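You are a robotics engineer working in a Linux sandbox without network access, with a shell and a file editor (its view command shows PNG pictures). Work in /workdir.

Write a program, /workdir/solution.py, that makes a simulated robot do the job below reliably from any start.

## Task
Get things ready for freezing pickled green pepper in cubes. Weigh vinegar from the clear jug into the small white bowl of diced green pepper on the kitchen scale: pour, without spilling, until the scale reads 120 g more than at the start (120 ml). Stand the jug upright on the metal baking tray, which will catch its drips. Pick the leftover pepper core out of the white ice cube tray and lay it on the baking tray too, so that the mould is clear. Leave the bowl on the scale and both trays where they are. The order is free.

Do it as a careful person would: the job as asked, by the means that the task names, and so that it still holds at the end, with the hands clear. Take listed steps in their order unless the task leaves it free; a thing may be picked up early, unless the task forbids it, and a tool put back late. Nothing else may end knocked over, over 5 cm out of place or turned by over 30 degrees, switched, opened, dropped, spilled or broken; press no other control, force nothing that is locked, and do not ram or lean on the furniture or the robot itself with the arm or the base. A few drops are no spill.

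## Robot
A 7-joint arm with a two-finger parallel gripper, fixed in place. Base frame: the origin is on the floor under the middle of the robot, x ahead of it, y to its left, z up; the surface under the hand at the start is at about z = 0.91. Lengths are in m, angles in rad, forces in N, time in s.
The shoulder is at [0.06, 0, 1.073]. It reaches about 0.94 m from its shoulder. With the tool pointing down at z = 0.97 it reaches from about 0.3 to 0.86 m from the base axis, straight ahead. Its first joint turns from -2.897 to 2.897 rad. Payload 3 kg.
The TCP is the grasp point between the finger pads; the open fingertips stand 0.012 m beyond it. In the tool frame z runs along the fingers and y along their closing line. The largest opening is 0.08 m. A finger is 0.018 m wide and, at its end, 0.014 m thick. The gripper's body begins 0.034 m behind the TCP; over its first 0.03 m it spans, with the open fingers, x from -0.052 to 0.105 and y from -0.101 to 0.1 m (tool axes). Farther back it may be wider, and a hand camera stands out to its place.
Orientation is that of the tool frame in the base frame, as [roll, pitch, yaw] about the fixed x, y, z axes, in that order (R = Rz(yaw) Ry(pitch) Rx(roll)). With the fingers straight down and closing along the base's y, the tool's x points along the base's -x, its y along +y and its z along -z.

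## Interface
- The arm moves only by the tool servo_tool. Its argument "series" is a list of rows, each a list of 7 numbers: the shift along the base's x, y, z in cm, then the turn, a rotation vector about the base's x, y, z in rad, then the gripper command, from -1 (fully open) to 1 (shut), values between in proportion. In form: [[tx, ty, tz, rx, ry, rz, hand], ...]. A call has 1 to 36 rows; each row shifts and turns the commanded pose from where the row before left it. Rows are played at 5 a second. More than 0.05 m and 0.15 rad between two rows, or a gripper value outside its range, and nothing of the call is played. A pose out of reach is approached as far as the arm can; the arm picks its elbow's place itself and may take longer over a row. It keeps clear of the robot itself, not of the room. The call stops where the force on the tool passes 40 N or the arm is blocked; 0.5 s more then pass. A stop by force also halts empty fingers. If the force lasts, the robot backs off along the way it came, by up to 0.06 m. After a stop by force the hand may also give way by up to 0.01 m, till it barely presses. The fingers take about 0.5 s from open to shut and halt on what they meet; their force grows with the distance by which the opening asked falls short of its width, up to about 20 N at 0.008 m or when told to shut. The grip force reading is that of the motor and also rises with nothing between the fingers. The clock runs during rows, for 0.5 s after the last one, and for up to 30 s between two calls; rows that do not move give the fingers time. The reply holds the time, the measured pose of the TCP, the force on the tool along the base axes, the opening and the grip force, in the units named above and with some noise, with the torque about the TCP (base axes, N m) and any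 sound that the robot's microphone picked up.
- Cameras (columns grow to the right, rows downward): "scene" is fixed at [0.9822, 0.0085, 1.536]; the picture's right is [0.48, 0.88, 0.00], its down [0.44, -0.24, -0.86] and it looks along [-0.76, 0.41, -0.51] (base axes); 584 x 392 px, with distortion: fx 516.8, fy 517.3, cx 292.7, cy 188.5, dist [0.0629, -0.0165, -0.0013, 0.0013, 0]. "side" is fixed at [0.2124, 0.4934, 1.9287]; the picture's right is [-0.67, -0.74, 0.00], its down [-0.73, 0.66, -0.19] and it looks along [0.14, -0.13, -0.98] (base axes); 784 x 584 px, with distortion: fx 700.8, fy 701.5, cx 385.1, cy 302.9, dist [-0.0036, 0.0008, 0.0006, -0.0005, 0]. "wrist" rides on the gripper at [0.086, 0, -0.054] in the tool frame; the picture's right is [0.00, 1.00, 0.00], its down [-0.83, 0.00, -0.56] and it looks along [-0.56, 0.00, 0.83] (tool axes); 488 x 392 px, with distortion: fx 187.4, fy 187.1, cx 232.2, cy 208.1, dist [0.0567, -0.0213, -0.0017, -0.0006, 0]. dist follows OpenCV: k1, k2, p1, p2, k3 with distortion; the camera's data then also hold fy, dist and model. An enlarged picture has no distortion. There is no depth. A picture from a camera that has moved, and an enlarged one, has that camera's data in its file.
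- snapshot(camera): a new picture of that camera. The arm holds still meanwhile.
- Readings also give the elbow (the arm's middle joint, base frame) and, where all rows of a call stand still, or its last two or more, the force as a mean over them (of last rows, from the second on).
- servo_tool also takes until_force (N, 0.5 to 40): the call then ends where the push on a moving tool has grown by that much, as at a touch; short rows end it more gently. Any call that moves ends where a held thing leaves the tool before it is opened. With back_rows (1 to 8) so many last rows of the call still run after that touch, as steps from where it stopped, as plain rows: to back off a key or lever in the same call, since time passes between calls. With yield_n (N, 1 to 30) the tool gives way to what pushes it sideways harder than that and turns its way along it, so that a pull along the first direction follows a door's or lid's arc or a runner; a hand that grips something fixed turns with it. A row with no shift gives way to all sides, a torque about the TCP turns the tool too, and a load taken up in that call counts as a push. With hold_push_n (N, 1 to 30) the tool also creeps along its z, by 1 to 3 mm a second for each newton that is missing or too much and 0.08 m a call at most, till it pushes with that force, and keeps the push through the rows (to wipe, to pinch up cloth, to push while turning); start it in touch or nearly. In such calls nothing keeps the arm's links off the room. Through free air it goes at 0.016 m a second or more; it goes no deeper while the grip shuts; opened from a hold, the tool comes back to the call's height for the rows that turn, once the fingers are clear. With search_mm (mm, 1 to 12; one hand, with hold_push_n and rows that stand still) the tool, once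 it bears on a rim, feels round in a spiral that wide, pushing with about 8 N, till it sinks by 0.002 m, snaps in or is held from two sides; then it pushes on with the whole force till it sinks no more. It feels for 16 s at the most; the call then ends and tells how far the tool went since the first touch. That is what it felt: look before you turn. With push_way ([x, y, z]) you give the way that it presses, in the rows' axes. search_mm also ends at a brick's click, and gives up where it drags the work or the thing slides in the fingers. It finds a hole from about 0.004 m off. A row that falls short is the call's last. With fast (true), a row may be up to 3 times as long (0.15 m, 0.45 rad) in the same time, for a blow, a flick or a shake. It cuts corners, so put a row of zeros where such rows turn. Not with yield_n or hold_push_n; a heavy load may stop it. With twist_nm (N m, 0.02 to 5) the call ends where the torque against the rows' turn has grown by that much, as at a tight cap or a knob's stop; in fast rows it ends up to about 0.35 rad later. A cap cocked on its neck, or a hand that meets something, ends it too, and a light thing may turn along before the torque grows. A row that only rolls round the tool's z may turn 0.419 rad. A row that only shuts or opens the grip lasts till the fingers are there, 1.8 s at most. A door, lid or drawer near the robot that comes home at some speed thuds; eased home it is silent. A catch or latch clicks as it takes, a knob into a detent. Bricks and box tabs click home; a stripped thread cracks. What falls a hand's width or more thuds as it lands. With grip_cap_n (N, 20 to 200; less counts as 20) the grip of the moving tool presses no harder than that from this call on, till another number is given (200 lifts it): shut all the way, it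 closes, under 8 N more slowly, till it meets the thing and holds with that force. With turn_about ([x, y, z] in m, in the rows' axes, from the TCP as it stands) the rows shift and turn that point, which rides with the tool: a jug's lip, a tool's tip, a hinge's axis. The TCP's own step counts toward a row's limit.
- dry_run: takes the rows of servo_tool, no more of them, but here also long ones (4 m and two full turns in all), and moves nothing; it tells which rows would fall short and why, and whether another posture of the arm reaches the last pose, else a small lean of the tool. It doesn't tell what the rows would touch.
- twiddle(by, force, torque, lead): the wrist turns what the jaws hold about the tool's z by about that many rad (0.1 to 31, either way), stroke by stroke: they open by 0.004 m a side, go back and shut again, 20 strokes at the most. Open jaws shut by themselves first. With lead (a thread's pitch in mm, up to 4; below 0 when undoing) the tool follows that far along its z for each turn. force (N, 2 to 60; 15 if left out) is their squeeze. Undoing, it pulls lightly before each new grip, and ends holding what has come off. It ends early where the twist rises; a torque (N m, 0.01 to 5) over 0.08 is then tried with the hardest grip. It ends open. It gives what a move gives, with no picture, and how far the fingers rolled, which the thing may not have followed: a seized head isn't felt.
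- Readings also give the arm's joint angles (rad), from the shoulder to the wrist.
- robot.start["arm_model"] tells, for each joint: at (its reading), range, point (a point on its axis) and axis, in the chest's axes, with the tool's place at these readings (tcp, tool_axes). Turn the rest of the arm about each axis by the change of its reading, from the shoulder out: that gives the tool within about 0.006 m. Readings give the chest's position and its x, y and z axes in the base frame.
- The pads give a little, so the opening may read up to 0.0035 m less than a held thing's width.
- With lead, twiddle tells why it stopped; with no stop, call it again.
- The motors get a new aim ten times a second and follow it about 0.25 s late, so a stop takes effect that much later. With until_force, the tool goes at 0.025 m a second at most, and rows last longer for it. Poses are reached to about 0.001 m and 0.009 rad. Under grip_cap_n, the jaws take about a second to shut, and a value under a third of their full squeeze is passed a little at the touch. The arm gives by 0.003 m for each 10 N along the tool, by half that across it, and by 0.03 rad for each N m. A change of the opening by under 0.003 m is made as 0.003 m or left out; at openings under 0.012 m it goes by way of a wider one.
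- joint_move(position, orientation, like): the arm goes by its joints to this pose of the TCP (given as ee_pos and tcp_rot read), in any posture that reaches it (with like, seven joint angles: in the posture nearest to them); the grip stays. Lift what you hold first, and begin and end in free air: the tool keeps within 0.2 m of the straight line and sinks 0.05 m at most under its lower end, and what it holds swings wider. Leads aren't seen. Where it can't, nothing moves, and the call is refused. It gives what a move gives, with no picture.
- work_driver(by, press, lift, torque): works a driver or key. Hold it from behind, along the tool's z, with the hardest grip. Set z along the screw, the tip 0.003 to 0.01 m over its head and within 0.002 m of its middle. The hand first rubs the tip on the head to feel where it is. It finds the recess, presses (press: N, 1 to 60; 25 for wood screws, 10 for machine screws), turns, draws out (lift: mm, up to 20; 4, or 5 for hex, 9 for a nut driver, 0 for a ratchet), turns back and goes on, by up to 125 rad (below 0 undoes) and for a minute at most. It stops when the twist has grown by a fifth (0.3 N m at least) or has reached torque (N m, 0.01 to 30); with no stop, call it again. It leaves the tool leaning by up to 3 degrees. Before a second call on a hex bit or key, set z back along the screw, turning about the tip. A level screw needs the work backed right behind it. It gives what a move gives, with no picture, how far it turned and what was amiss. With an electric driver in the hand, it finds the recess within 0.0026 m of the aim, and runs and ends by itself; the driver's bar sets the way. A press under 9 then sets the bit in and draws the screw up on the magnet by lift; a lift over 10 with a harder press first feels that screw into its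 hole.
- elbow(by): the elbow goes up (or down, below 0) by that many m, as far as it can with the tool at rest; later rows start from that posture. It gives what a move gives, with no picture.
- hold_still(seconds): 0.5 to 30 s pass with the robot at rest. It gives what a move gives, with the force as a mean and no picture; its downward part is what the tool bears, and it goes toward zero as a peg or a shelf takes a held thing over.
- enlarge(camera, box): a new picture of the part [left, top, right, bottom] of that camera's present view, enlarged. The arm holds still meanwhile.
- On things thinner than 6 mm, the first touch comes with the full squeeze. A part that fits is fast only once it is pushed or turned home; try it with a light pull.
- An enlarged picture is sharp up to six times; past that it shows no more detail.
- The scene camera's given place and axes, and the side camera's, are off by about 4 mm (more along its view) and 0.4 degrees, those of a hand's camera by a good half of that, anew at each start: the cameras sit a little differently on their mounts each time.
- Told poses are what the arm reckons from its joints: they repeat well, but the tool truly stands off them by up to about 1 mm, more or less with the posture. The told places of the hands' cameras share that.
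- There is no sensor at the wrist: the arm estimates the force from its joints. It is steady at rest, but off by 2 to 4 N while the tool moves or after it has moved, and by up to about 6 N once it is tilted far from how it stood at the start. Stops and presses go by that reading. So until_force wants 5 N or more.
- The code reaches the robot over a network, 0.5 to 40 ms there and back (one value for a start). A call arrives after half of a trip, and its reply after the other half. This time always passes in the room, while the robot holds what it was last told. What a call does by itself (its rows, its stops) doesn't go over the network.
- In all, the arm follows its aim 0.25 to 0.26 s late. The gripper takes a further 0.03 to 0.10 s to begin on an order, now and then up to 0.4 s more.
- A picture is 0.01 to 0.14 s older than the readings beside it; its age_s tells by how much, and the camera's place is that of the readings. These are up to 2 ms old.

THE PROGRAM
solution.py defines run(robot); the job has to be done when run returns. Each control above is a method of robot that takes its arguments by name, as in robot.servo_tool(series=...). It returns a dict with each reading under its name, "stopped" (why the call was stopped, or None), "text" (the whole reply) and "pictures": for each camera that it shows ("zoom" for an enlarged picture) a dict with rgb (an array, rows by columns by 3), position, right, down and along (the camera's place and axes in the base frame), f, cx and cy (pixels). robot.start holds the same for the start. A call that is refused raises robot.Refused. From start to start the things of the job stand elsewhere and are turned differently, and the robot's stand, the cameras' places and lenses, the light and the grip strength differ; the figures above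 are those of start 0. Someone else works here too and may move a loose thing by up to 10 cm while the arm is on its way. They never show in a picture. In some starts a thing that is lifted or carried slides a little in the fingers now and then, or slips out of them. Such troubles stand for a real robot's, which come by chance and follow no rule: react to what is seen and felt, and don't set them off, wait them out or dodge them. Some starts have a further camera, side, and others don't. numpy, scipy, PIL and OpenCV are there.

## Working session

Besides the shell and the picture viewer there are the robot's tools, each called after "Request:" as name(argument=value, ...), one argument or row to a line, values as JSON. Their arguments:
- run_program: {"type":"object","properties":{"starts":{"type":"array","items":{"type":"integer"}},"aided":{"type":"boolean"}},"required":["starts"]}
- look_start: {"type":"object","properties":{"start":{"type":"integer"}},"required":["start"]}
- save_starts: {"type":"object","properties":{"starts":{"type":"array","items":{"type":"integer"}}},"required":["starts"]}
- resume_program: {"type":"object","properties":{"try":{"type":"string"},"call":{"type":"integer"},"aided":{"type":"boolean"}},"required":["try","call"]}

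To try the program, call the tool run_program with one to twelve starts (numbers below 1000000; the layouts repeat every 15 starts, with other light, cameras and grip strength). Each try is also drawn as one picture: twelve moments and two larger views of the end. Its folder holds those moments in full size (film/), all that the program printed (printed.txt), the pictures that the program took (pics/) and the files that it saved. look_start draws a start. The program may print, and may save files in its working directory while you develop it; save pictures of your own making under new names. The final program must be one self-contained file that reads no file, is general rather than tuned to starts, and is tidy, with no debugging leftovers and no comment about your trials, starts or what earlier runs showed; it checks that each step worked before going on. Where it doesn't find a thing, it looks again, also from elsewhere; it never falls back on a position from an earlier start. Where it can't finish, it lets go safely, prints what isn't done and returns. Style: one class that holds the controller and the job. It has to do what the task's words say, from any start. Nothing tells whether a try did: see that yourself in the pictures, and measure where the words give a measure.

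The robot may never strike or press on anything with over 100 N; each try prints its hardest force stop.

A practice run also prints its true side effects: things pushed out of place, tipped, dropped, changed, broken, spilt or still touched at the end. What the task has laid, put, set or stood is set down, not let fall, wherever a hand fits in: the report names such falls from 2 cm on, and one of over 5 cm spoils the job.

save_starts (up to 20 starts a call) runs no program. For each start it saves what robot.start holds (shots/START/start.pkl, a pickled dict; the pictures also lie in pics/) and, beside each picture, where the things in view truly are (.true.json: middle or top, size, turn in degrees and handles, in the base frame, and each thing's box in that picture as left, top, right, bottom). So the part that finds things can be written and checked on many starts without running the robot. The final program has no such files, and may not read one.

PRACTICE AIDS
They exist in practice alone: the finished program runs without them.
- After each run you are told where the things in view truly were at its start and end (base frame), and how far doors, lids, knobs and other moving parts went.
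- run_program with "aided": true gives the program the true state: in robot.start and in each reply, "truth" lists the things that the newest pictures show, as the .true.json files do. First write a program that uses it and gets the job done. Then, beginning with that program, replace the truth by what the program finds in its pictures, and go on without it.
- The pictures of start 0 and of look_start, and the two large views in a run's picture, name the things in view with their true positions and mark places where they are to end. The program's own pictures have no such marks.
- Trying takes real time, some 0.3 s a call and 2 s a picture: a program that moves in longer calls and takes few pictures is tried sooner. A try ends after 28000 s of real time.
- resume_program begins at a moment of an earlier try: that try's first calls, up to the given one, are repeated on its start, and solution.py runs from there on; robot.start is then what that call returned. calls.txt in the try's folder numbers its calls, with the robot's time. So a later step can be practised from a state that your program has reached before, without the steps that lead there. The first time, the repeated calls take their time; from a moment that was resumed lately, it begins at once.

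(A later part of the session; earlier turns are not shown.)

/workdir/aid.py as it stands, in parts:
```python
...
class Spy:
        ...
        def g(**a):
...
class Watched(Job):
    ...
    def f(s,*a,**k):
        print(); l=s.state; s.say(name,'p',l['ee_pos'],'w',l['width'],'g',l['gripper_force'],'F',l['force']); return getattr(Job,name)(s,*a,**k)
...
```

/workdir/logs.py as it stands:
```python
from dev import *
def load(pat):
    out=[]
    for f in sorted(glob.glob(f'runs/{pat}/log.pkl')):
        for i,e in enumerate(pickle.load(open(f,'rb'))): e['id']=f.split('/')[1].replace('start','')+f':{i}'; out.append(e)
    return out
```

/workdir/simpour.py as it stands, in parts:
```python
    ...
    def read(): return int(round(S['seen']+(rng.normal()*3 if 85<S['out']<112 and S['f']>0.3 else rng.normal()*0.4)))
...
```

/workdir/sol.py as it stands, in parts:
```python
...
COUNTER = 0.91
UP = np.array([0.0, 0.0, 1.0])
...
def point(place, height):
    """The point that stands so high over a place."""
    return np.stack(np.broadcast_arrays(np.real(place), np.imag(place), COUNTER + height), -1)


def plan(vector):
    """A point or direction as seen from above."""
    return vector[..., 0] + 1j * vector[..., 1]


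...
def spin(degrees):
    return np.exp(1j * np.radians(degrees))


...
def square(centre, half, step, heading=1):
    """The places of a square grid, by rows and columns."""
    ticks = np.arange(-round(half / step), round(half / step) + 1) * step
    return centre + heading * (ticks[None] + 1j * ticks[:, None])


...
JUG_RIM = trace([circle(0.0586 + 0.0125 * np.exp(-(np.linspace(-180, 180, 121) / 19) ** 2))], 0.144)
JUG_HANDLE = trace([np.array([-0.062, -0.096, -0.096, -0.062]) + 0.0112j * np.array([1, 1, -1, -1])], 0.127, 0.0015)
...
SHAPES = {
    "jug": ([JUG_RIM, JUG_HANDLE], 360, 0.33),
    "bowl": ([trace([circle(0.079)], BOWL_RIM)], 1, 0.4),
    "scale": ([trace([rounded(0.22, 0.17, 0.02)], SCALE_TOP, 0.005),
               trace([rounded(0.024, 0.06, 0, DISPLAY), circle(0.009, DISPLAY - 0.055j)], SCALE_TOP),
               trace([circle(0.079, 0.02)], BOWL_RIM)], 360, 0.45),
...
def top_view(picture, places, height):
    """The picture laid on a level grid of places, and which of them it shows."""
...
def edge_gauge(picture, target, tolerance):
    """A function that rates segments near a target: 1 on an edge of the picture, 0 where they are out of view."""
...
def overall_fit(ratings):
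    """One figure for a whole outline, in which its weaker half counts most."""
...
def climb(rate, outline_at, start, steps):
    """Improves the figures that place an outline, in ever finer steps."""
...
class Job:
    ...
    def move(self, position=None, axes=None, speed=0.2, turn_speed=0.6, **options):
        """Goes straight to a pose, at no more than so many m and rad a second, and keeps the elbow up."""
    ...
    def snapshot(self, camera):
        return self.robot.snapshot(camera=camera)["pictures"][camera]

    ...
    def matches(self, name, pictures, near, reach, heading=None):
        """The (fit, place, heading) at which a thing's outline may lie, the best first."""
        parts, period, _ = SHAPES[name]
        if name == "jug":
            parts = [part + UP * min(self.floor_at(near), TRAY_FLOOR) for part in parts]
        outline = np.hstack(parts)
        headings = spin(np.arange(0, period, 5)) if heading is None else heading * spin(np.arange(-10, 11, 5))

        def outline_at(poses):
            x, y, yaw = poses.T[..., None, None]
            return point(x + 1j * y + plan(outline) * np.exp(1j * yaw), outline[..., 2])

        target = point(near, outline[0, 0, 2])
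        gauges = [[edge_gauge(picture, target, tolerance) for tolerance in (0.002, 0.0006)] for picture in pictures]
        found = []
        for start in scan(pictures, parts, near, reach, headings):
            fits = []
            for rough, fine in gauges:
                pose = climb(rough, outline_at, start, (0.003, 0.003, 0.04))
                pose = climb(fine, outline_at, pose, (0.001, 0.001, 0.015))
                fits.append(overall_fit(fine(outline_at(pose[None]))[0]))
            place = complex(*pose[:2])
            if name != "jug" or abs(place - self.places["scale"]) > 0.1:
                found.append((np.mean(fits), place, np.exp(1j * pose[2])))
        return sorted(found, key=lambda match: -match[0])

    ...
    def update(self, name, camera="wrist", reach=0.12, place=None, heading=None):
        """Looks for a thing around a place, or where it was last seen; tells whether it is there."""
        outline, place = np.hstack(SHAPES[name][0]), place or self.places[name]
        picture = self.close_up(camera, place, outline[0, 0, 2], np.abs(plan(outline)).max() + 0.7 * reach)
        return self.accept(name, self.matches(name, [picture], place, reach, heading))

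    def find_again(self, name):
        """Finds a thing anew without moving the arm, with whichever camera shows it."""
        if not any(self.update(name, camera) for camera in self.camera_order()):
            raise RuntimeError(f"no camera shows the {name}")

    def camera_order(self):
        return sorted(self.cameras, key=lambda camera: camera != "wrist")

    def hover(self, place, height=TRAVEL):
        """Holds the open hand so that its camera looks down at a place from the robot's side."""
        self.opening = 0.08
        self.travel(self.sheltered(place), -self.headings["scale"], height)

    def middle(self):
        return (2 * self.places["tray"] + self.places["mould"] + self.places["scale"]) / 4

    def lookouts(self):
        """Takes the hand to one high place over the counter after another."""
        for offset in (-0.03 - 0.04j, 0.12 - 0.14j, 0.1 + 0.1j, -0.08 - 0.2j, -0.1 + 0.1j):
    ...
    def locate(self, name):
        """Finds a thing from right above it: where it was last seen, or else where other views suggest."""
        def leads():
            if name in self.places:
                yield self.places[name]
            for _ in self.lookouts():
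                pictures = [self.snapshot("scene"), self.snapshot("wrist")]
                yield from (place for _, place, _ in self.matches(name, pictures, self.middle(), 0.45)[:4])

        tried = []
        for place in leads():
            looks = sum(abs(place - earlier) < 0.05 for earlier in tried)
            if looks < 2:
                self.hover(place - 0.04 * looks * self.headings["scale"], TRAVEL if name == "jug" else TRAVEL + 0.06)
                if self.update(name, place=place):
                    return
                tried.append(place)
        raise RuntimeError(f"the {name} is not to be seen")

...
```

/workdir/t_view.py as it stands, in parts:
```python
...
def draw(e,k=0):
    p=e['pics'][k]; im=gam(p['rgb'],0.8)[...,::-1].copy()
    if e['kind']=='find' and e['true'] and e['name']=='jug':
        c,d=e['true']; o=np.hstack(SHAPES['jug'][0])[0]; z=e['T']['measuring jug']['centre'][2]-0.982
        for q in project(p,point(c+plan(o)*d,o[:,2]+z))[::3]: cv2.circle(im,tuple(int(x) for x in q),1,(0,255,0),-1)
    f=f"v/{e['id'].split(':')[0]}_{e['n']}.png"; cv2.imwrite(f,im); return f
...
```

View /workdir/v/m.png

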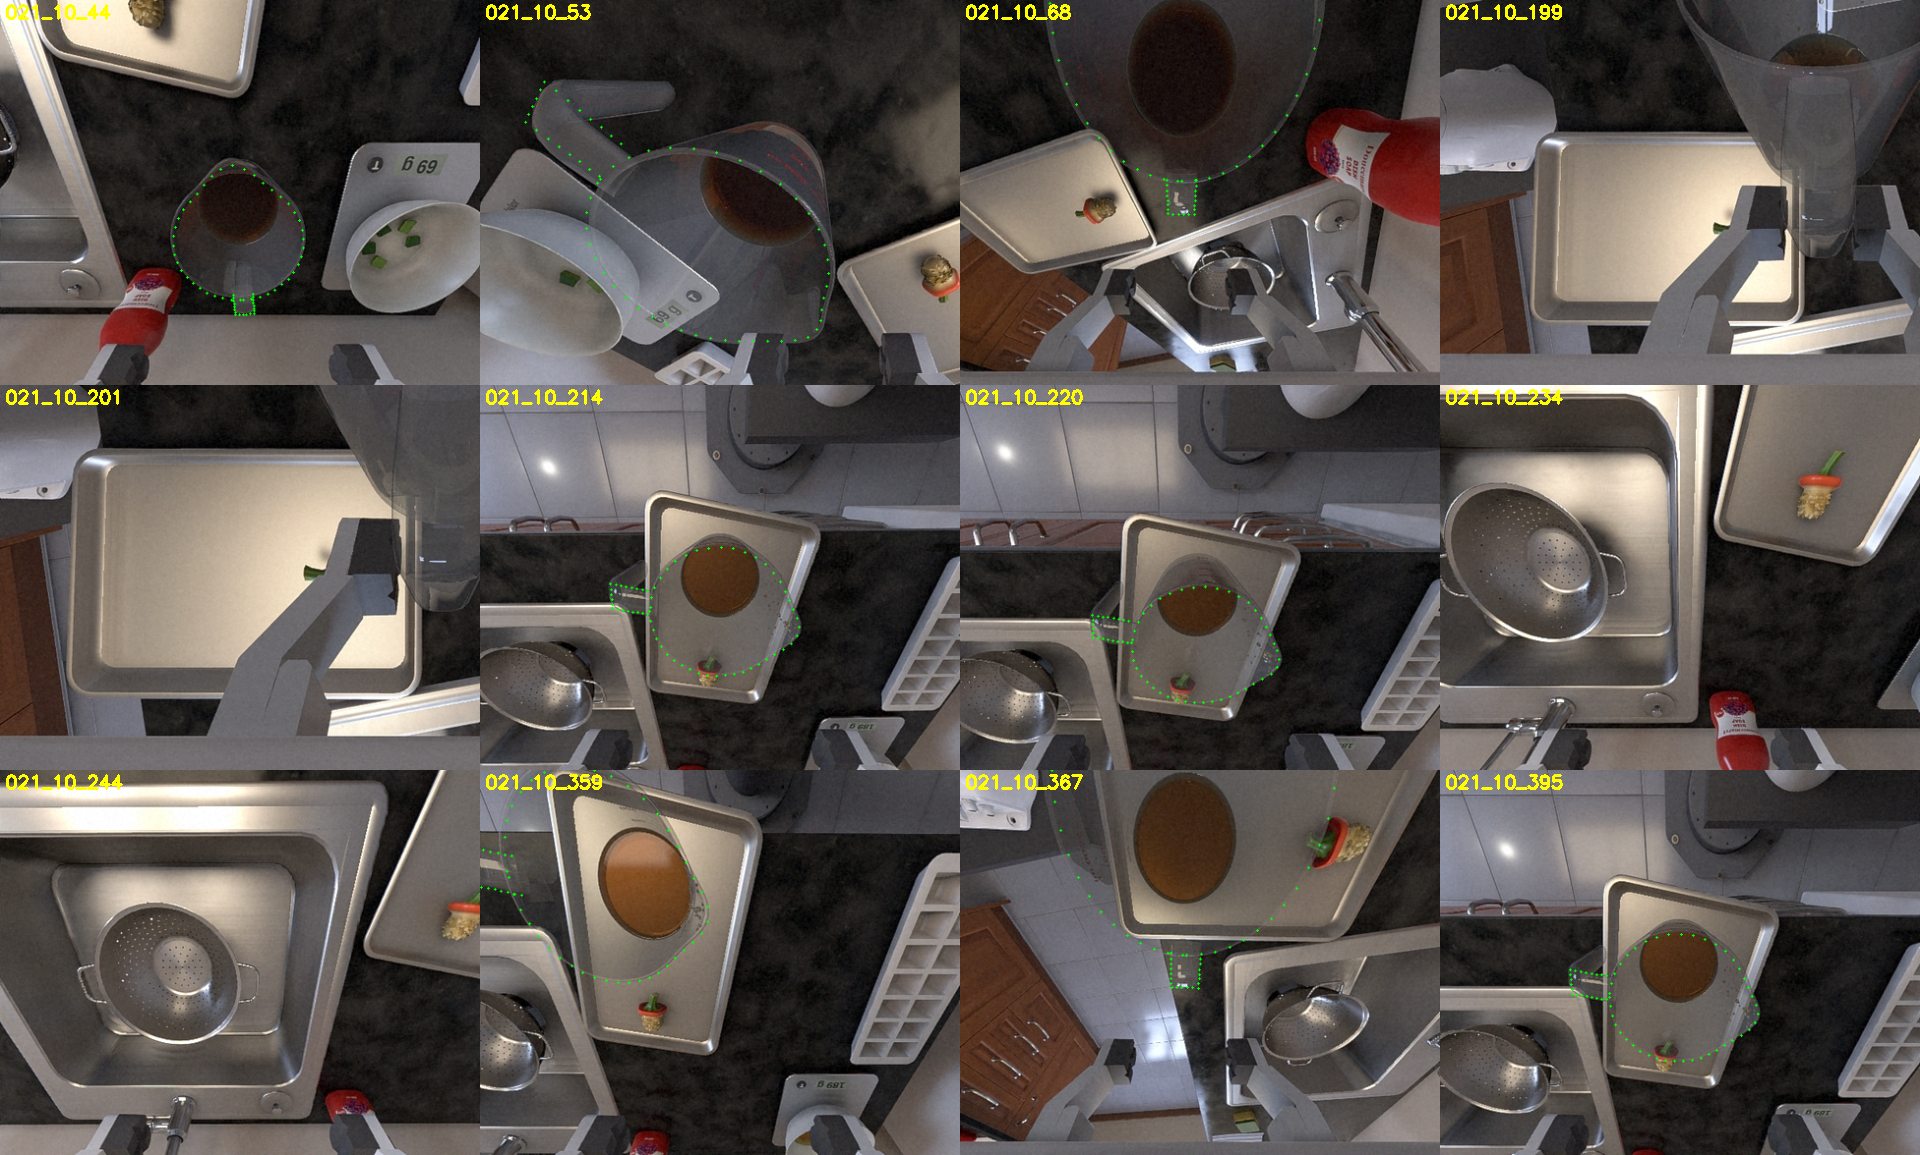

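```bash
cd /workdir && cat > t_jug.py <<'E'
from logs import *
from sol import *
import sys
outline0=np.hstack(SHAPES['jug'][0])
for e in load(sys.argv[1]):
    if e['kind']!='find' or e['name']!='jug' or len(e['pics'])!=1 or not e['true']: continue
    p=e['pics'][0]; c,d=e['true']; z=e['T']['measuring jug']['centre'][2]-0.982
    if z>0.006: continue
    near=e.get('near',c); 
    outline=outline0+UP*z
    def outline_at(poses):
        x, y, yaw = poses.T[..., None, None]
        return point(x + 1j * y + plan(outline) * np.exp(1j * yaw), outline[..., 2])
    res=[]
    wrong=abs(near-c)>0.15
    if wrong: c=near
    fine=edge_gauge(p,point(c,0.144),0.0006); rough=edge_gauge(p,point(c,0.144),0.002)
    pose=climb(fine,outline_at,climb(rough,outline_at,[c.real,c.imag,np.angle(d)],(0.003,0.003,0.04)),(0.001,0.001,0.015)); r=fine(outline_at(pose[None]))[0]
    n=JUG_RIM.shape[1]
    view,seen=top_view(p,square(c,0.02,0.002),0.02); m=np.median(view.reshape(-1,3),0); g=np.median(np.log((p['rgb'].reshape(-1,3)+1.)/(p['rgb'].reshape(-1,3)[:,2:]+1.)),0)
    print(e['id'],e['n'],'WRONG' if wrong else '','z%.2f'%e['pose'][0][2],'tray' if z>0.002 else '    ','fit %.2f rim %.2f handle %.2f seen %.2f'%(overall_fit(r),r[:n].mean(),r[n:].mean(),(r!=0).mean()),int(1000*abs(complex(*pose[:2])-c)),m.round(),'R/B %.2f'%(m[0]/max(m[2],1)),'img %.2f'%np.exp(g[0]),seen.mean().round(1))
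E
python3 t_jug.py '0[12][1345]_start*' > v/jug.txt; grep -v "015_9:\(.[0-9][0-9]\|[3-9][0-9]\)" v/jug.txt | cut -c1-130
```

```text
Traceback (most recent call last):
  File "/workdir/t_jug.py", line 5, in <module>
    for e in load(sys.argv[1]):
             ~~~~^^^^^^^^^^^^^
  File "/workdir/logs.py", line 5, in load
    for i,e in enumerate(pickle.load(open(f,'rb'))): e['id']=f.split('/')[1].replace('start','')+f':{i}'; out.append(e)
                                                     ~^^^^^^
TypeError: 'tuple' object does not support item assignment
```

```bash
cd /workdir && mkdir -p old && for f in runs/00*/log.pkl runs/011*/log.pkl; do [ -f $f ] && mv $f old/$(echo $f | tr '/' '_'); done; python3 t_jug.py '0[12][1345]_start*' > v/jug.txt; grep -v "015_9:\(.[0-9][0-9]\|[3-9][0-9]\)" v/jug.txt | cut -c1-130
```

```text
013_0:8 9  z1.30      fit 0.41 rim 0.58 handle 0.44 seen 1.00 2 [34. 30. 29.] R/B 1.17 img 1.19 1.0
013_0:15 37  z1.23      fit 0.68 rim 0.82 handle 0.64 seen 1.00 2 [18. 10.  8.] R/B 2.36 img 1.15 1.0
013_0:16 42  z1.17      fit 0.63 rim 0.57 handle 0.75 seen 0.82 2 [12.  6.  5.] R/B 2.24 img 1.14 1.0
013_0:17 44  z1.09      fit 0.34 rim 0.33 handle 0.39 seen 0.71 5 [18. 10.  9.] R/B 2.01 img 1.13 1.0
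013_0:28 192  z1.23 tray fit 0.50 rim 0.72 handle 0.38 seen 1.00 2 [48. 26. 11.] R/B 4.48 img 1.17 1.0
013_14:8 9  z1.30      fit 0.75 rim 0.84 handle 0.73 seen 1.00 5 [40. 34. 32.] R/B 1.26 img 1.24 1.0
013_14:15 34  z1.23      fit 0.78 rim 0.87 handle 0.76 seen 1.00 4 [16.  8.  6.] R/B 2.71 img 1.23 1.0
013_14:16 41  z1.09      fit 0.43 rim 0.61 handle 0.43 seen 1.00 2 [23. 13. 10.] R/B 2.35 img 1.17 1.0
013_14:17 54  z1.23      fit 0.72 rim 0.83 handle 0.68 seen 1.00 5 [17.  8.  6.] R/B 2.68 img 1.23 1.0
013_14:18 58  z1.17      fit 0.57 rim 0.65 handle 0.52 seen 0.85 4 [16.  8.  7.] R/B 2.28 img 1.23 1.0
013_14:19 60  z1.09      fit 0.40 rim 0.41 handle 0.44 seen 0.73 3 [20. 11. 10.] R/B 2.09 img 1.23 1.0
013_14:30 192  z1.23 tray fit 0.61 rim 0.76 handle 0.56 seen 1.00 5 [58. 31. 14.] R/B 4.19 img 1.16 1.0
014_2:8 10  z1.30      fit 0.47 rim 0.65 handle 0.48 seen 1.00 4 [34. 28. 25.] R/B 1.37 img 1.36 1.0
014_2:15 40  z1.19      fit 0.62 rim 0.82 handle 0.51 seen 1.00 1 [20. 10.  7.] R/B 2.94 img 1.32 1.0
014_2:16 46  z1.11      fit 0.59 rim 0.48 handle 0.72 seen 0.74 0 [18.  9.  7.] R/B 2.68 img 1.29 1.0
014_3:8 10  z1.30      fit 0.49 rim 0.69 handle 0.39 seen 1.00 4 [32. 27. 24.] R/B 1.31 img 1.31 1.0
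014_3:15 40  z1.19      fit 0.54 rim 0.67 handle 0.57 seen 1.00 3 [20. 11.  7.] R/B 2.69 img 1.26 1.0
014_3:16 46  z1.11      fit 0.56 rim 0.49 handle 0.65 seen 0.75 3 [15.  7.  6.] R/B 2.67 img 1.24 1.0
014_3:27 197  z1.19 tray fit 0.50 rim 0.61 handle 0.55 seen 1.00 4 [45. 23.  8.] R/B 5.80 img 1.30 1.0
014_4:8 10  z1.30      fit 0.41 rim 0.64 handle 0.30 seen 1.00 1 [37. 29. 28.] R/B 1.32 img 1.25 1.0
014_4:15 39  z1.19      fit 0.54 rim 0.73 handle 0.49 seen 1.00 0 [25. 15. 11.] R/B 2.26 img 1.22 1.0
014_4:16 46  z1.10      fit 0.62 rim 0.71 handle 0.72 seen 1.00 0 [43. 41. 45.] R/B 0.95 img 1.23 1.0
014_4:17 59  z1.19      fit 0.66 rim 0.79 handle 0.64 seen 1.00 0 [24. 14. 10.] R/B 2.35 img 1.22 1.0
014_4:18 64  z1.11      fit 0.56 rim 0.47 handle 0.70 seen 0.75 1 [20. 11.  9.] R/B 2.17 img 1.22 1.0
014_4:29 199  z1.19 tray fit 0.49 rim 0.78 handle 0.25 seen 1.00 2 [68. 36. 16.] R/B 4.10 img 1.17 1.0
014_5:8 10  z1.30      fit 0.58 rim 0.72 handle 0.53 seen 1.00 4 [32. 27. 26.] R/B 1.25 img 1.22 1.0
014_5:15 41  z1.19      fit 0.62 rim 0.73 handle 0.64 seen 1.00 3 [15.  8.  6.] R/B 2.67 img 1.18 1.0
014_5:16 47  z1.11      fit 0.42 rim 0.42 handle 0.44 seen 0.74 3 [13.  7.  5.] R/B 2.35 img 1.22 1.0
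014_5:27 169  z1.19 tray fit 0.49 rim 0.57 handle 0.55 seen 1.00 4 [55. 29. 12.] R/B 4.54 img 1.15 1.0
014_6:8 10  z1.30      fit 0.37 rim 0.54 handle 0.37 seen 1.00 3 [32. 27. 26.] R/B 1.20 img 1.13 1.0
014_6:15 39  z1.19      fit 0.52 rim 0.62 handle 0.66 seen 1.00 4 [19. 10.  8.] R/B 2.41 img 1.14 1.0
014_6:16 45  z1.11      fit 0.58 rim 0.48 handle 0.70 seen 0.75 3 [18. 10.  9.] R/B 2.05 img 1.12 1.0
014_6:27 196  z1.19 tray fit 0.43 rim 0.67 handle 0.29 seen 1.00 5 [56. 30. 13.] R/B 4.14 img 1.08 1.0
014_7:8 10  z1.30      fit 0.56 rim 0.71 handle 0.52 seen 1.00 2 [39. 33. 31.] R/B 1.27 img 1.29 1.0
014_7:15 39  z1.19      fit 0.60 rim 0.82 handle 0.41 seen 1.00 1 [19. 11.  8.] R/B 2.55 img 1.25 1.0
014_7:16 45  z1.11      fit 0.61 rim 0.49 handle 0.74 seen 0.74 1 [15.  8.  7.] R/B 2.15 img 1.17 1.0
014_7:27 164  z1.19 tray fit 0.46 rim 0.61 handle 0.44 seen 1.00 2 [59. 32. 13.] R/B 4.40 img 1.23 1.0
015_8:19 42  z1.19      fit 0.65 rim 0.86 handle 0.48 seen 1.00 5 [20. 12. 10.] R/B 2.07 img 1.10 1.0
015_8:20 50  z1.11      fit 0.47 rim 0.53 handle 0.40 seen 0.73 4 [14.  8.  8.] R/B 1.88 img 1.08 1.0
015_8:32 164  z1.19 tray fit 0.52 rim 0.74 handle 0.40 seen 1.00 4 [43. 24. 10.] R/B 4.25 img 1.08 1.0
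015_9:22 65  z1.19      fit 0.65 rim 0.77 handle 0.63 seen 1.00 4 [15.  8.  6.] R/B 2.61 img 1.13 1.0
015_9:23 73  z1.11      fit 0.56 rim 0.47 handle 0.67 seen 0.73 3 [13.  7.  6.] R/B 2.20 img 1.12 1.0
021_1:20 45  z1.19      fit 0.76 rim 0.87 handle 0.73 seen 1.00 3 [17. 10.  7.] R/B 2.34 img 1.12 1.0
021_1:21 52  z1.11      fit 0.44 rim 0.43 handle 0.52 seen 0.73 5 [15.  8.  8.] R/B 2.00 img 1.16 1.0
021_1:33 164  z1.19 tray fit 0.58 rim 0.73 handle 0.59 seen 1.00 3 [59. 33. 16.] R/B 3.67 img 1.12 1.0
021_10:20 44  z1.19      fit 0.67 rim 0.80 handle 0.62 seen 1.00 4 [17.  9.  7.] R/B 2.37 img 1.15 1.0
021_10:21 53  z1.11      fit 0.40 rim 0.53 handle 0.50 seen 1.00 2 [19. 11. 10.] R/B 1.88 img 1.10 1.0
021_10:22 64  z1.19      fit 0.69 rim 0.83 handle 0.61 seen 1.00 1 [15.  8.  6.] R/B 2.42 img 1.15 1.0
021_10:23 68  z1.11      fit 0.35 rim 0.36 handle 0.37 seen 0.72 2 [14.  7.  6.] R/B 2.19 img 1.20 1.0
021_10:25 84  z1.19      fit 0.68 rim 0.84 handle 0.54 seen 1.00 1 [17.  9.  7.] R/B 2.40 img 1.15 1.0
021_10:26 92  z1.11      fit 0.36 rim 0.37 handle 0.38 seen 0.73 1 [15.  8.  7.] R/B 2.08 img 1.19 1.0
021_10:38 214  z1.19 tray fit 0.32 rim 0.55 handle 0.18 seen 1.00 1 [57. 31. 13.] R/B 4.25 img 1.08 1.0
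021_10:40 220  z1.19 tray fit 0.28 rim 0.52 handle 0.17 seen 1.00 0 [48. 25. 10.] R/B 4.76 img 1.08 1.0
021_10:41 223 WRONG z1.19 tray fit 0.04 rim 0.08 handle 0.10 seen 1.00 8 [15. 13. 12.] R/B 1.26 img 1.18 1.0
021_10:42 225 WRONG z1.19 tray fit -0.04 rim -0.01 handle 0.25 seen 1.00 6 [105.  94.  85.] R/B 1.23 img 1.19 1.0
021_10:44 231 WRONG z1.19 tray fit 0.00 rim 0.05 handle 0.13 seen 1.00 3 [14. 13. 11.] R/B 1.26 img 1.18 1.0
021_10:45 234 WRONG z1.19 tray fit -0.02 rim -0.01 handle 0.34 seen 1.00 14 [114. 103.  94.] R/B 1.22 img 1.20 1.0
021_10:48 244 WRONG z1.19 tray fit 0.04 rim 0.13 handle 0.08 seen 1.00 7 [98. 89. 82.] R/B 1.20 img 1.18 1.0
021_10:50 247 WRONG z1.19 tray fit 0.11 rim 0.21 handle 0.15 seen 1.00 8 [57. 52. 47.] R/B 1.22 img 1.19 1.0
021_10:51 256 WRONG z1.11 tray fit 0.11 rim 0.21 handle 0.20 seen 0.77 11 [55. 48. 42.] R/B 1.31 img 1.16 1.0
021_10:53 268 WRONG z1.19 tray fit 0.11 rim 0.23 handle 0.20 seen 1.00 9 [96. 85. 79.] R/B 1.22 img 1.18 1.0
021_10:55 273  z1.19 tray fit 0.31 rim 0.54 handle 0.16 seen 1.00 1 [54. 29. 12.] R/B 4.36 img 1.08 1.0
021_10:56 275 WRONG z1.19 tray fit -0.04 rim -0.04 handle 0.29 seen 1.00 6 [74. 66. 61.] R/B 1.22 img 1.20 1.0
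021_10:57 278 WRONG z1.19 tray fit -0.00 rim 0.02 handle 0.11 seen 1.00 3 [15. 14. 12.] R/B 1.25 img 1.18 1.0
021_10:58 280  z1.19 tray fit 0.29 rim 0.51 handle 0.22 seen 1.00 1 [52. 28. 11.] R/B 4.54 img 1.08 1.0
021_10:60 286 WRONG z1.19 tray fit 0.08 rim 0.21 handle 0.14 seen 1.00 22 [17. 14. 14.] R/B 1.23 img 1.17 1.0
021_10:61 288 WRONG z1.19 tray fit -0.01 rim 0.04 handle 0.10 seen 1.00 4 [15. 13. 11.] R/B 1.29 img 1.18 1.0
021_10:63 294 WRONG z1.19 tray fit 0.05 rim 0.07 handle 0.29 seen 1.00 21 [14. 13. 12.] R/B 1.16 img 1.16 1.0
021_10:64 296 WRONG z1.19 tray fit 0.04 rim 0.13 handle 0.21 seen 1.00 15 [15. 14. 12.] R/B 1.26 img 1.14 1.0
021_10:68 312 WRONG z1.19 tray fit 0.11 rim 0.20 handle 0.23 seen 1.00 9 [104.  93.  85.] R/B 1.21 img 1.18 1.0
021_10:70 315 WRONG z1.19 tray fit 0.20 rim 0.54 handle -0.04 seen 1.00 6 [92. 82. 75.] R/B 1.22 img 1.19 1.0
021_10:72 320  z1.19 tray fit 0.29 rim 0.52 handle 0.17 seen 1.00 2 [58. 31. 13.] R/B 4.32 img 1.08 1.0
021_10:73 323 WRONG z1.19 tray fit -0.02 rim 0.01 handle 0.27 seen 1.00 7 [109.  99.  89.] R/B 1.22 img 1.19 1.0
021_10:74 325  z1.19 tray fit 0.29 rim 0.51 handle 0.21 seen 1.00 1 [51. 27. 11.] R/B 4.58 img 1.08 1.0
021_10:75 328 WRONG z1.19 tray fit 0.00 rim 0.08 handle 0.05 seen 1.00 3 [14. 13. 11.] R/B 1.24 img 1.18 1.0
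021_10:77 334 WRONG z1.19 tray fit -0.02 rim -0.01 handle 0.21 seen 1.00 13 [15. 14. 12.] R/B 1.26 img 1.19 1.0
021_10:79 341 WRONG z1.19 tray fit 0.03 rim 0.12 handle 0.19 seen 1.00 18 [16. 15. 13.] R/B 1.22 img 1.15 1.0
021_10:80 344 WRONG z1.19 tray fit 0.03 rim 0.11 handle 0.13 seen 1.00 11 [113. 103.  99.] R/B 1.14 img 1.10 1.0
021_10:82 351 WRONG z1.19 tray fit 0.06 rim 0.09 handle 0.26 seen 1.00 9 [12. 11.  9.] R/B 1.26 img 1.16 1.0
021_10:83 354 WRONG z1.19 tray fit -0.02 rim 0.01 handle 0.10 seen 1.00 1 [14. 12. 11.] R/B 1.31 img 1.19 1.0
021_10:85 359  z1.19 tray fit 0.44 rim 0.53 handle 0.24 seen 0.77 3 [98. 53. 20.] R/B 4.86 img 1.15 1.0
021_10:86 367  z1.11 tray fit 0.36 rim 0.25 handle 0.58 seen 0.72 1 [48. 26. 12.] R/B 3.96 img 1.14 1.0
021_10:93 395  z1.19 tray fit 0.30 rim 0.54 handle 0.15 seen 1.00 2 [54. 29. 12.] R/B 4.45 img 1.08 1.0
021_10:95 400  z1.19 tray fit 0.30 rim 0.55 handle 0.17 seen 1.00 1 [53. 28. 12.] R/B 4.41 img 1.08 1.0
021_10:96 402 WRONG z1.19 tray fit -0.03 rim -0.01 handle 0.30 seen 1.00 9 [86. 79. 72.] R/B 1.19 img 1.19 1.0
021_10:97 405 WRONG z1.19 tray fit 0.08 rim 0.15 handle 0.11 seen 1.00 8 [17. 15. 14.] R/B 1.23 img 1.17 1.0
021_10:99 410 WRONG z1.19 tray fit 0.02 rim 0.08 handle 0.12 seen 1.00 8 [16. 14. 13.] R/B 1.26 img 1.18 1.0
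021_10:100 413 WRONG z1.19 tray fit -0.01 rim 0.04 handle 0.11 seen 1.00 7 [13. 11. 11.] R/B 1.15 img 1.17 1.0
021_10:101 416 WRONG z1.19 tray fit -0.00 rim 0.04 handle 0.31 seen 1.00 6 [118. 106.  96.] R/B 1.23 img 1.18 1.0
021_10:103 422 WRONG z1.19 tray fit 0.08 rim 0.17 handle 0.20 seen 1.00 16 [13. 12. 11.] R/B 1.23 img 1.17 1.0
021_10:104 424 WRONG z1.19 tray fit 0.04 rim 0.06 handle 0.39 seen 1.00 16 [20. 18. 15.] R/B 1.28 img 1.17 1.0
021_10:106 430 WRONG z1.19 tray fit 0.00 rim 0.06 handle 0.25 seen 1.00 6 [13. 12. 10.] R/B 1.22 img 1.15 1.0
021_10:107 432 WRONG z1.19 tray fit -0.09 rim 0.12 handle -0.25 seen 1.00 1 [18. 16. 15.] R/B 1.20 img 1.09 1.0
021_10:109 437  z1.19 tray fit 0.44 rim 0.52 handle 0.27 seen 0.78 2 [101.  54.  20.] R/B 4.93 img 1.15 1.0
021_11:19 39  z1.19      fit 0.75 rim 0.83 handle 0.75 seen 1.00 4 [17.  8.  6.] R/B 3.04 img 1.26 1.0
021_11:20 46  z1.11      fit 0.57 rim 0.50 handle 0.66 seen 0.75 1 [15.  7.  6.] R/B 2.65 img 1.27 1.0
021_11:32 154  z1.19 tray fit 0.51 rim 0.71 handle 0.43 seen 1.00 3 [63. 34. 13.] R/B 4.80 img 1.20 1.0
021_9:19 42  z1.19      fit 0.63 rim 0.76 handle 0.62 seen 1.00 4 [14.  7.  6.] R/B 2.49 img 1.13 1.0
021_9:20 49  z1.11      fit 0.54 rim 0.46 handle 0.66 seen 0.73 2 [12.  6.  5.] R/B 2.25 img 1.12 1.0
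021_9:32 156  z1.19 tray fit 0.52 rim 0.75 handle 0.43 seen 1.00 4 [43. 23.  9.] R/B 4.80 img 1.08 1.0
```

```bash
cd /workdir && cat > t_yaw.py <<'E'
from logs import *
from sol import *
import sys
def upright(xy,z0,z1,gap=0.003):
    z=np.arange(z0,z1,gap); return np.hstack([np.stack([point(p+0*z[:-1],z[:-1]-COUNTER),point(p+0*z[1:],z[1:]-COUNTER)]) for p in xy])
V={'old':np.hstack([JUG_RIM,JUG_HANDLE])}
for gap in (0.003,):
  for nm,xy in dict(mid=[-0.095+0.011j,-0.095-0.011j],out=[-0.099+0.0105j,-0.099-0.0105j],four=[-0.099+0.0105j,-0.099-0.0105j,-0.0905+0.0105j,-0.0905-0.0105j]).items():
    V[nm]=np.hstack([JUG_RIM,JUG_HANDLE,upright(xy,0.035,0.115,gap*len(xy)/2)])
R={k:[] for k in V}
for e in load(sys.argv[1]):
    if e['kind']!='find' or e['name']!='jug' or len(e['pics'])!=1 or not e['true']: continue
    p=e['pics'][0]; c,d=e['true']; z=e['T']['measuring jug']['centre'][2]-0.982
    if z>0.006 or abs(e.get('near',c)-c)>0.15 or not 1.18<e['pose'][0][2]<1.25: continue
    fine=edge_gauge(p,point(c,0.144),0.0006); rough=edge_gauge(p,point(c,0.144),0.002); line=''
    for k,o in V.items():
        outline=o+UP*z
        def outline_at(poses):
            x, y, yaw = poses.T[..., None, None]
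            return point(x + 1j * y + plan(outline) * np.exp(1j * yaw), outline[..., 2])
        pose=climb(fine,outline_at,[c.real,c.imag,np.angle(d)],(0.001,0.001,0.015))
        a=np.arange(-180,180,2); r=fine(outline_at(pose+np.outer(np.radians(a),[0,0,1]))); m=r.mean(-1); f=np.array([overall_fit(x) for x in r])
        R[k].append((f[90],f[abs(a)>20].max(),m[90],m[abs(a)>20].max(),np.degrees(pose[2]-np.angle(d)))); line+=' | %s %.2f %.2f  %.2f %.2f %4.1f'%(k,*R[k][-1])
    if z>0.002: print(e['id'],line)
for k,r in R.items(): r=np.array(r); print(k,'fit margin',np.percentile(r[:,0]-r[:,1],[0,10,50]).round(2),'mean margin',np.percentile(r[:,2]-r[:,3],[0,10,50]).round(2),'yaw err',np.abs(r[:,4]).max().round(1))
E
python3 t_yaw.py '0[12][1345]_start*'
```

```text
013_0:28  | old 0.49 0.33  0.61 0.49  0.9 | mid 0.44 0.20  0.56 0.38  0.9 | out 0.43 0.18  0.56 0.35  1.1 | four 0.39 0.18  0.53 0.35  1.1
013_14:30  | old 0.61 0.26  0.70 0.44  1.7 | mid 0.56 0.16  0.66 0.33  1.7 | out 0.57 0.14  0.67 0.32  1.5 | four 0.49 0.14  0.61 0.32  1.3
014_3:27  | old 0.50 0.25  0.59 0.40  0.6 | mid 0.45 0.17  0.55 0.32 -0.2 | out 0.48 0.17  0.58 0.29  0.9 | four 0.38 0.16  0.51 0.31  0.9
014_4:29  | old 0.49 0.27  0.61 0.43  1.3 | mid 0.41 0.20  0.54 0.37  0.6 | out 0.39 0.21  0.53 0.37  1.3 | four 0.33 0.19  0.48 0.36  1.3
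014_5:27  | old 0.49 0.21  0.57 0.34  2.4 | mid 0.39 0.13  0.50 0.27  1.5 | out 0.44 0.18  0.54 0.33  2.1 | four 0.39 0.16  0.49 0.29  2.4
014_6:27  | old 0.41 0.23  0.54 0.40  1.7 | mid 0.34 0.17  0.47 0.33  0.0 | out 0.35 0.17  0.49 0.33  1.5 | four 0.31 0.17  0.45 0.31  1.7
014_7:27  | old 0.43 0.23  0.55 0.38  0.9 | mid 0.43 0.15  0.55 0.30  0.4 | out 0.48 0.23  0.58 0.37  2.1 | four 0.38 0.18  0.51 0.33  0.9
015_8:32  | old 0.52 0.26  0.63 0.42  3.0 | mid 0.43 0.22  0.55 0.37  2.6 | out 0.44 0.21  0.56 0.36  1.7 | four 0.40 0.21  0.53 0.36  0.4
021_1:33  | old 0.57 0.25  0.68 0.43  0.0 | mid 0.51 0.33  0.63 0.49 -0.2 | out 0.46 0.32  0.60 0.46 -0.2 | four 0.43 0.28  0.57 0.43 -0.4
021_10:38  | old 0.32 0.28  0.43 0.38  1.5 | mid 0.27 0.28  0.39 0.42  0.2 | out 0.31 0.28  0.43 0.41  1.1 | four 0.26 0.27  0.38 0.40  1.5
021_10:40  | old 0.28 0.22  0.41 0.34  1.7 | mid 0.28 0.23  0.40 0.34  1.5 | out 0.32 0.20  0.46 0.32  1.5 | four 0.28 0.21  0.42 0.33  1.7
021_10:55  | old 0.31 0.29  0.42 0.39  1.5 | mid 0.26 0.31  0.38 0.43  0.4 | out 0.31 0.30  0.42 0.43  0.9 | four 0.26 0.27  0.37 0.39  1.5
021_10:58  | old 0.29 0.21  0.42 0.32  1.9 | mid 0.26 0.20  0.40 0.32  1.7 | out 0.30 0.19  0.44 0.30  1.9 | four 0.29 0.18  0.42 0.30  1.9
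021_10:72  | old 0.29 0.25  0.41 0.35  1.7 | mid 0.27 0.28  0.39 0.41  0.6 | out 0.29 0.28  0.41 0.40  0.9 | four 0.25 0.26  0.37 0.39  1.1
021_10:74  | old 0.29 0.22  0.42 0.34  1.9 | mid 0.27 0.23  0.40 0.34  1.5 | out 0.31 0.22  0.45 0.33  1.9 | four 0.28 0.21  0.41 0.32  1.7
021_10:85  | old 0.44 0.30  0.44 0.36  0.2 | mid 0.31 0.20  0.37 0.30  0.9 | out 0.33 0.22  0.37 0.33  1.5 | four 0.30 0.19  0.36 0.29  0.4
021_10:93  | old 0.31 0.28  0.41 0.38  1.9 | mid 0.26 0.25  0.39 0.40 -0.6 | out 0.31 0.30  0.43 0.42  0.6 | four 0.23 0.28  0.36 0.39  1.1
021_10:95  | old 0.30 0.21  0.43 0.34  1.9 | mid 0.26 0.21  0.39 0.33  1.7 | out 0.32 0.20  0.45 0.33  1.7 | four 0.29 0.21  0.42 0.33  1.7
021_10:109  | old 0.44 0.30  0.44 0.34  1.5 | mid 0.29 0.22  0.36 0.28  0.9 | out 0.33 0.22  0.38 0.31  1.7 | four 0.31 0.18  0.36 0.28  1.7
021_11:32  | old 0.51 0.32  0.62 0.47  0.9 | mid 0.47 0.22  0.59 0.41  0.2 | out 0.48 0.27  0.59 0.45  1.3 | four 0.43 0.22  0.55 0.39  0.9
021_9:32  | old 0.52 0.27  0.64 0.43 -0.2 | mid 0.45 0.21  0.60 0.37 -0.4 | out 0.46 0.24  0.60 0.41  0.0 | four 0.43 0.21  0.57 0.37 -0.2
old fit margin [0.01 0.06 0.27] mean margin [0.03 0.06 0.22] yaw err 3.0
mid fit margin [-0.05  0.04  0.25] mean margin [-0.05  0.04  0.21] yaw err 2.6
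out fit margin [0.   0.08 0.24] mean margin [-0.    0.04  0.2 ] yaw err 2.1
four fit margin [-0.05  0.05  0.22] mean margin [-0.03  0.06  0.2 ] yaw err 2.4
```

```bash
cd /workdir && python3 - <<'E'
s=open('sol.py').read()
def rep(a,b):
    global s
    assert s.count(a)==1,(s.count(a),a)
    s=s.replace(a,b)
def between(a,b,new):
    global s
    i=s.index(a); j=s.index(b,i); s=s[:i]+new+s[j:]
rep('360, 0.33)','360, 0.24)')
rep('''        headings = spin(np.arange(0, period, 5)) if heading is None else heading * spin(np.arange(-10, 11, 5))
''','''        headings = spin(np.arange(0, period, 5)) if heading is None else heading * spin(np.arange(-10, 11, 5))
        turns = np.outer(np.radians(np.arange(0, period if heading is None else 1, 3)), (0, 0, 1))
''')
rep('''                pose = climb(fine, outline_at, pose, (0.001, 0.001, 0.015))
''','''                pose = climb(fine, outline_at, pose, (0.001, 0.001, 0.015))
                turn = turns[fine(outline_at(pose + turns)).mean(-1).argmax()]
                pose = climb(fine, outline_at, pose + turn, (0.001, 0.001, 0.015))
''')
rep('''            if name != "jug" or abs(place - self.places["scale"]) > 0.1:
''','''            if name != "jug" or abs(place - self.places["scale"]) > 0.1 and abs(place - self.middle()) < 0.45:
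''')
between('    def find_again','    def camera_order','''    def find_again(self, name):
        """Finds a thing anew without moving the arm. A far camera is believed only if it shows a real move."""
        known = self.places[name]
        for camera in self.camera_order():
            if self.update(name, camera):
                if camera != "wrist" and abs(self.places[name] - known) < 0.015:
                    self.places[name] = known
                return
        raise RuntimeError(f"no camera shows the {name}")

    def shows_vinegar(self, place):
        """Whether the hand's camera sees something brown at the bottom of a jug that stands there."""
        picture = self.snapshot("wrist")
        red, _, blue = np.median(top_view(picture, square(place, 0.02, 0.002), 0.02)[0], (0, 1))
        tint = np.median((picture["rgb"][..., 0] + 1.0) / (picture["rgb"][..., 2] + 1.0))
        return red > 1.35 * tint * blue

''')
rep('''                if self.update(name, place=place):
                    return
''','''                if self.update(name, place=place) and (name != "jug" or self.shows_vinegar(self.places[name])):
                    return
''')
rep('''            yield from (place for _, place, _ in self.matches(name, pictures, self.middle(), 0.45)[:4])
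''' if False else '''                yield from (place for _, place, _ in self.matches(name, pictures, self.middle(), 0.45)[:4])
''','''                yield from (place for _, place, _ in self.matches(name, pictures, self.middle(), 0.45)[:4])
''')
open('sol.py','w').write(s)
E
cat > t_rep.py <<'E'
from logs import *
from sol import *
import sys,time
class Fake(Job):
    def __init__(s,e): s.places=dict(e['places']); s.headings=dict(e['headings'])
for e in load(sys.argv[1]):
    if e['kind']!='find' or e['name'] not in sys.argv[2] or not e['true'] or 'places' not in e: continue
    c,d=e['true']; t0=time.time(); k=360/SHAPES[e['name']][1]
    if e['reach']<0.2 and abs(e['near']-c)>0.15 and len(sys.argv)<4: continue
    M=Fake(e).matches(e['name'],e['pics'],e['near'],e['reach'],e['heading'])
    print(e['id'],e['n'],e['reach'],[(round(float(m[0]),2),int(1000*abs(m[1]-c)),round(np.angle((m[2]/d)**k,deg=True)/k)) for m in M[:5]],'%.1f'%(time.time()-t0))
E
python3 t_rep.py '021_start*' jug
```

```text
021_1:12 9 0.45 [(0.35, 23, -121), (0.35, 23, -121), (0.27, 324, -136), (0.25, 322, 42), (0.24, 201, -42)] 0.6
021_1:19 43 0.45 [(0.4, 8, 4), (0.4, 8, 4), (0.3, 323, 42), (0.29, 323, 42), (0.29, 288, 177)] 0.6
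021_1:20 45 0.12 [(0.76, 3, 1), (0.76, 3, 1), (0.28, 150, -179), (0.28, 150, -179), (0.26, 156, -72)] 0.3
021_1:21 52 0.012 [(0.44, 5, 0)] 0.0
021_1:33 164 0.12 [(0.58, 3, 0), (0.57, 3, 0), (0.23, 39, -27), (0.23, 39, -27), (0.22, 37, 11)] 0.3
021_10:12 7 0.45 [(0.39, 8, -49), (0.36, 8, -49), (0.24, 263, -74), (0.24, 296, 81), (0.22, 259, 122)] 0.6
021_10:19 41 0.45 [(0.36, 12, 97), (0.36, 12, 97), (0.22, 66, -127), (0.21, 121, -14), (0.2, 305, 79)] 0.6
021_10:20 44 0.12 [(0.67, 4, -1), (0.67, 4, -1), (0.16, 52, -132), (0.14, 51, -113), (0.13, 115, 130)] 0.3
021_10:21 53 0.012 [(0.4, 2, 2)] 0.0
021_10:22 64 0.12 [(0.69, 1, 1), (0.69, 1, 1), (0.16, 55, -77), (0.15, 48, -175), (0.15, 55, -75)] 0.3
021_10:23 68 0.012 [(0.35, 2, 1)] 0.0
021_10:25 84 0.12 [(0.68, 1, 1), (0.68, 1, 1), (0.17, 64, -120), (0.17, 64, -120), (0.14, 56, 11)] 0.3
021_10:26 92 0.012 [(0.36, 1, -1)] 0.0
021_10:38 214 0.12 [(0.31, 4, -138), (0.31, 4, -138), (0.2, 124, 49), (0.2, 123, 49), (0.19, 121, 60)] 0.3
021_10:39 218 0.45 [(0.35, 2, -2), (0.35, 2, -2), (0.22, 309, -118), (0.2, 309, -118), (0.2, 248, -143)] 0.6
021_10:40 220 0.12 [(0.28, 0, 2), (0.22, 0, -118), (0.18, 117, 56), (0.18, 6, -131), (0.17, 118, 67)] 0.3
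021_10:43 229 0.45 [(0.25, 394, 3), (0.24, 390, -34), (0.23, 321, 109), (0.22, 303, 44), (0.21, 321, 109)] 0.6
021_10:54 271 0.45 [(0.37, 1, -2), (0.36, 1, -2), (0.23, 35, 120), (0.21, 265, -172), (0.2, 204, -31)] 0.6
021_10:55 273 0.12 [(0.31, 1, -135), (0.29, 4, -129), (0.2, 120, 64), (0.19, 121, 51), (0.19, 122, 51)] 0.3
021_10:58 280 0.12 [(0.29, 1, 2), (0.19, 118, 67), (0.19, 121, 138), (0.18, 8, 58), (0.17, 122, 137)] 0.3
021_10:59 284 0.45 [(0.24, 380, 59), (0.23, 395, 3), (0.22, 344, 54), (0.22, 343, 54), (0.21, 392, -35)] 0.6
021_10:62 291 0.45 [(0.27, 235, 61), (0.26, 234, 58), (0.25, 303, -166), (0.24, 303, -166), (0.24, 327, 46)] 0.6
021_10:65 299 0.45 [(0.38, 338, 31), (0.38, 338, 31), (0.34, 249, -84), (0.32, 7, 131), (0.31, 11, -109)] 0.6
021_10:66 302 0.45 [(0.3, 216, -128), (0.3, 216, -128), (0.27, 320, -103), (0.26, 223, 50), (0.26, 215, 129)] 0.6
021_10:71 318 0.45 [(0.37, 2, -2), (0.32, 2, 8), (0.25, 272, 167), (0.2, 271, 170), (0.18, 313, -35)] 0.6
021_10:72 320 0.12 [(0.29, 2, 2), (0.26, 4, -129), (0.17, 31, 138), (0.16, 120, 66), (0.16, 116, 91)] 0.3
021_10:74 325 0.12 [(0.29, 1, 2), (0.29, 1, 2), (0.29, 1, 2), (0.24, 118, 67), (0.22, 119, 54)] 0.3
021_10:76 332 0.45 [(0.25, 381, 51), (0.24, 340, 37), (0.24, 340, 37), (0.23, 304, -136), (0.22, 394, 7)] 0.6
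021_10:78 338 0.45 [(0.27, 232, 62), (0.25, 321, 50), (0.22, 119, 78), (0.21, 327, -34), (0.21, 222, 127)] 0.6
021_10:81 348 0.45 [(0.36, 4, -36), (0.35, 249, -128), (0.35, 345, 30), (0.35, 345, 30), (0.32, 7, 126)] 0.6
021_10:84 357 0.45 [(0.28, 215, -134), (0.27, 224, 49), (0.27, 215, -64), (0.26, 222, 142), (0.25, 215, -120)] 0.5
021_10:85 359 0.12 [(0.44, 3, 1), (0.44, 3, 1), (0.21, 51, -148), (0.2, 47, -130), (0.18, 66, -132)] 0.3
021_10:86 367 0.012 [(0.36, 1, 0)] 0.0
021_10:93 395 0.12 [(0.3, 2, 2), (0.26, 4, -50), (0.2, 121, 63), (0.2, 122, 51), (0.2, 122, 51)] 0.3
021_10:94 398 0.45 [(0.39, 2, -1), (0.36, 2, -1), (0.2, 32, 120), (0.2, 36, 107), (0.19, 211, 30)] 0.6
021_10:95 400 0.12 [(0.3, 1, 2), (0.3, 1, 2), (0.3, 1, 2), (0.23, 118, 68), (0.2, 8, 58)] 0.3
021_10:98 408 0.45 [(0.26, 378, -105), (0.21, 320, 109), (0.2, 384, -40), (0.2, 304, -160), (0.2, 313, 103)] 0.6
021_10:102 419 0.45 [(0.27, 354, -97), (0.24, 235, 61), (0.23, 355, 169), (0.22, 119, 82), (0.2, 319, 53)] 0.6
021_10:105 428 0.45 [(0.37, 250, -127), (0.33, 340, 30), (0.32, 13, -110), (0.31, 12, -121), (0.29, 348, -92)] 0.5
021_10:108 435 0.45 [(0.3, 212, -49), (0.29, 219, 140), (0.27, 219, -142), (0.26, 113, 177), (0.26, 317, -104)] 0.6
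021_10:109 437 0.12 [(0.45, 2, 2), (0.44, 2, 1), (0.23, 49, -148), (0.18, 58, -45), (0.18, 39, -136)] 0.3
021_11:12 6 0.45 [(0.5, 3, -1), (0.5, 3, -1), (0.23, 51, -65), (0.23, 59, -162), (0.21, 370, -125)] 0.5
021_11:19 39 0.12 [(0.75, 4, 0), (0.75, 4, 0), (0.16, 118, -115), (0.16, 118, -115), (0.15, 116, 163)] 0.3
021_11:20 46 0.012 [(0.57, 1, 0)] 0.0
021_11:32 154 0.12 [(0.51, 3, 1), (0.51, 3, 1), (0.23, 79, -18), (0.21, 80, -3), (0.2, 124, 62)] 0.3
021_9:12 8 0.45 [(0.45, 9, -3), (0.45, 9, -3), (0.3, 301, -142), (0.27, 302, 77), (0.2, 189, 127)] 0.5
021_9:19 42 0.12 [(0.63, 4, -2), (0.63, 4, -2), (0.2, 150, -175), (0.18, 129, -29), (0.18, 138, -177)] 0.3
021_9:20 49 0.012 [(0.54, 2, 0)] 0.0
021_9:32 156 0.12 [(0.52, 4, 0), (0.52, 3, 0), (0.3, 114, -169), (0.3, 114, -169), (0.17, 50, -6)] 0.3
```

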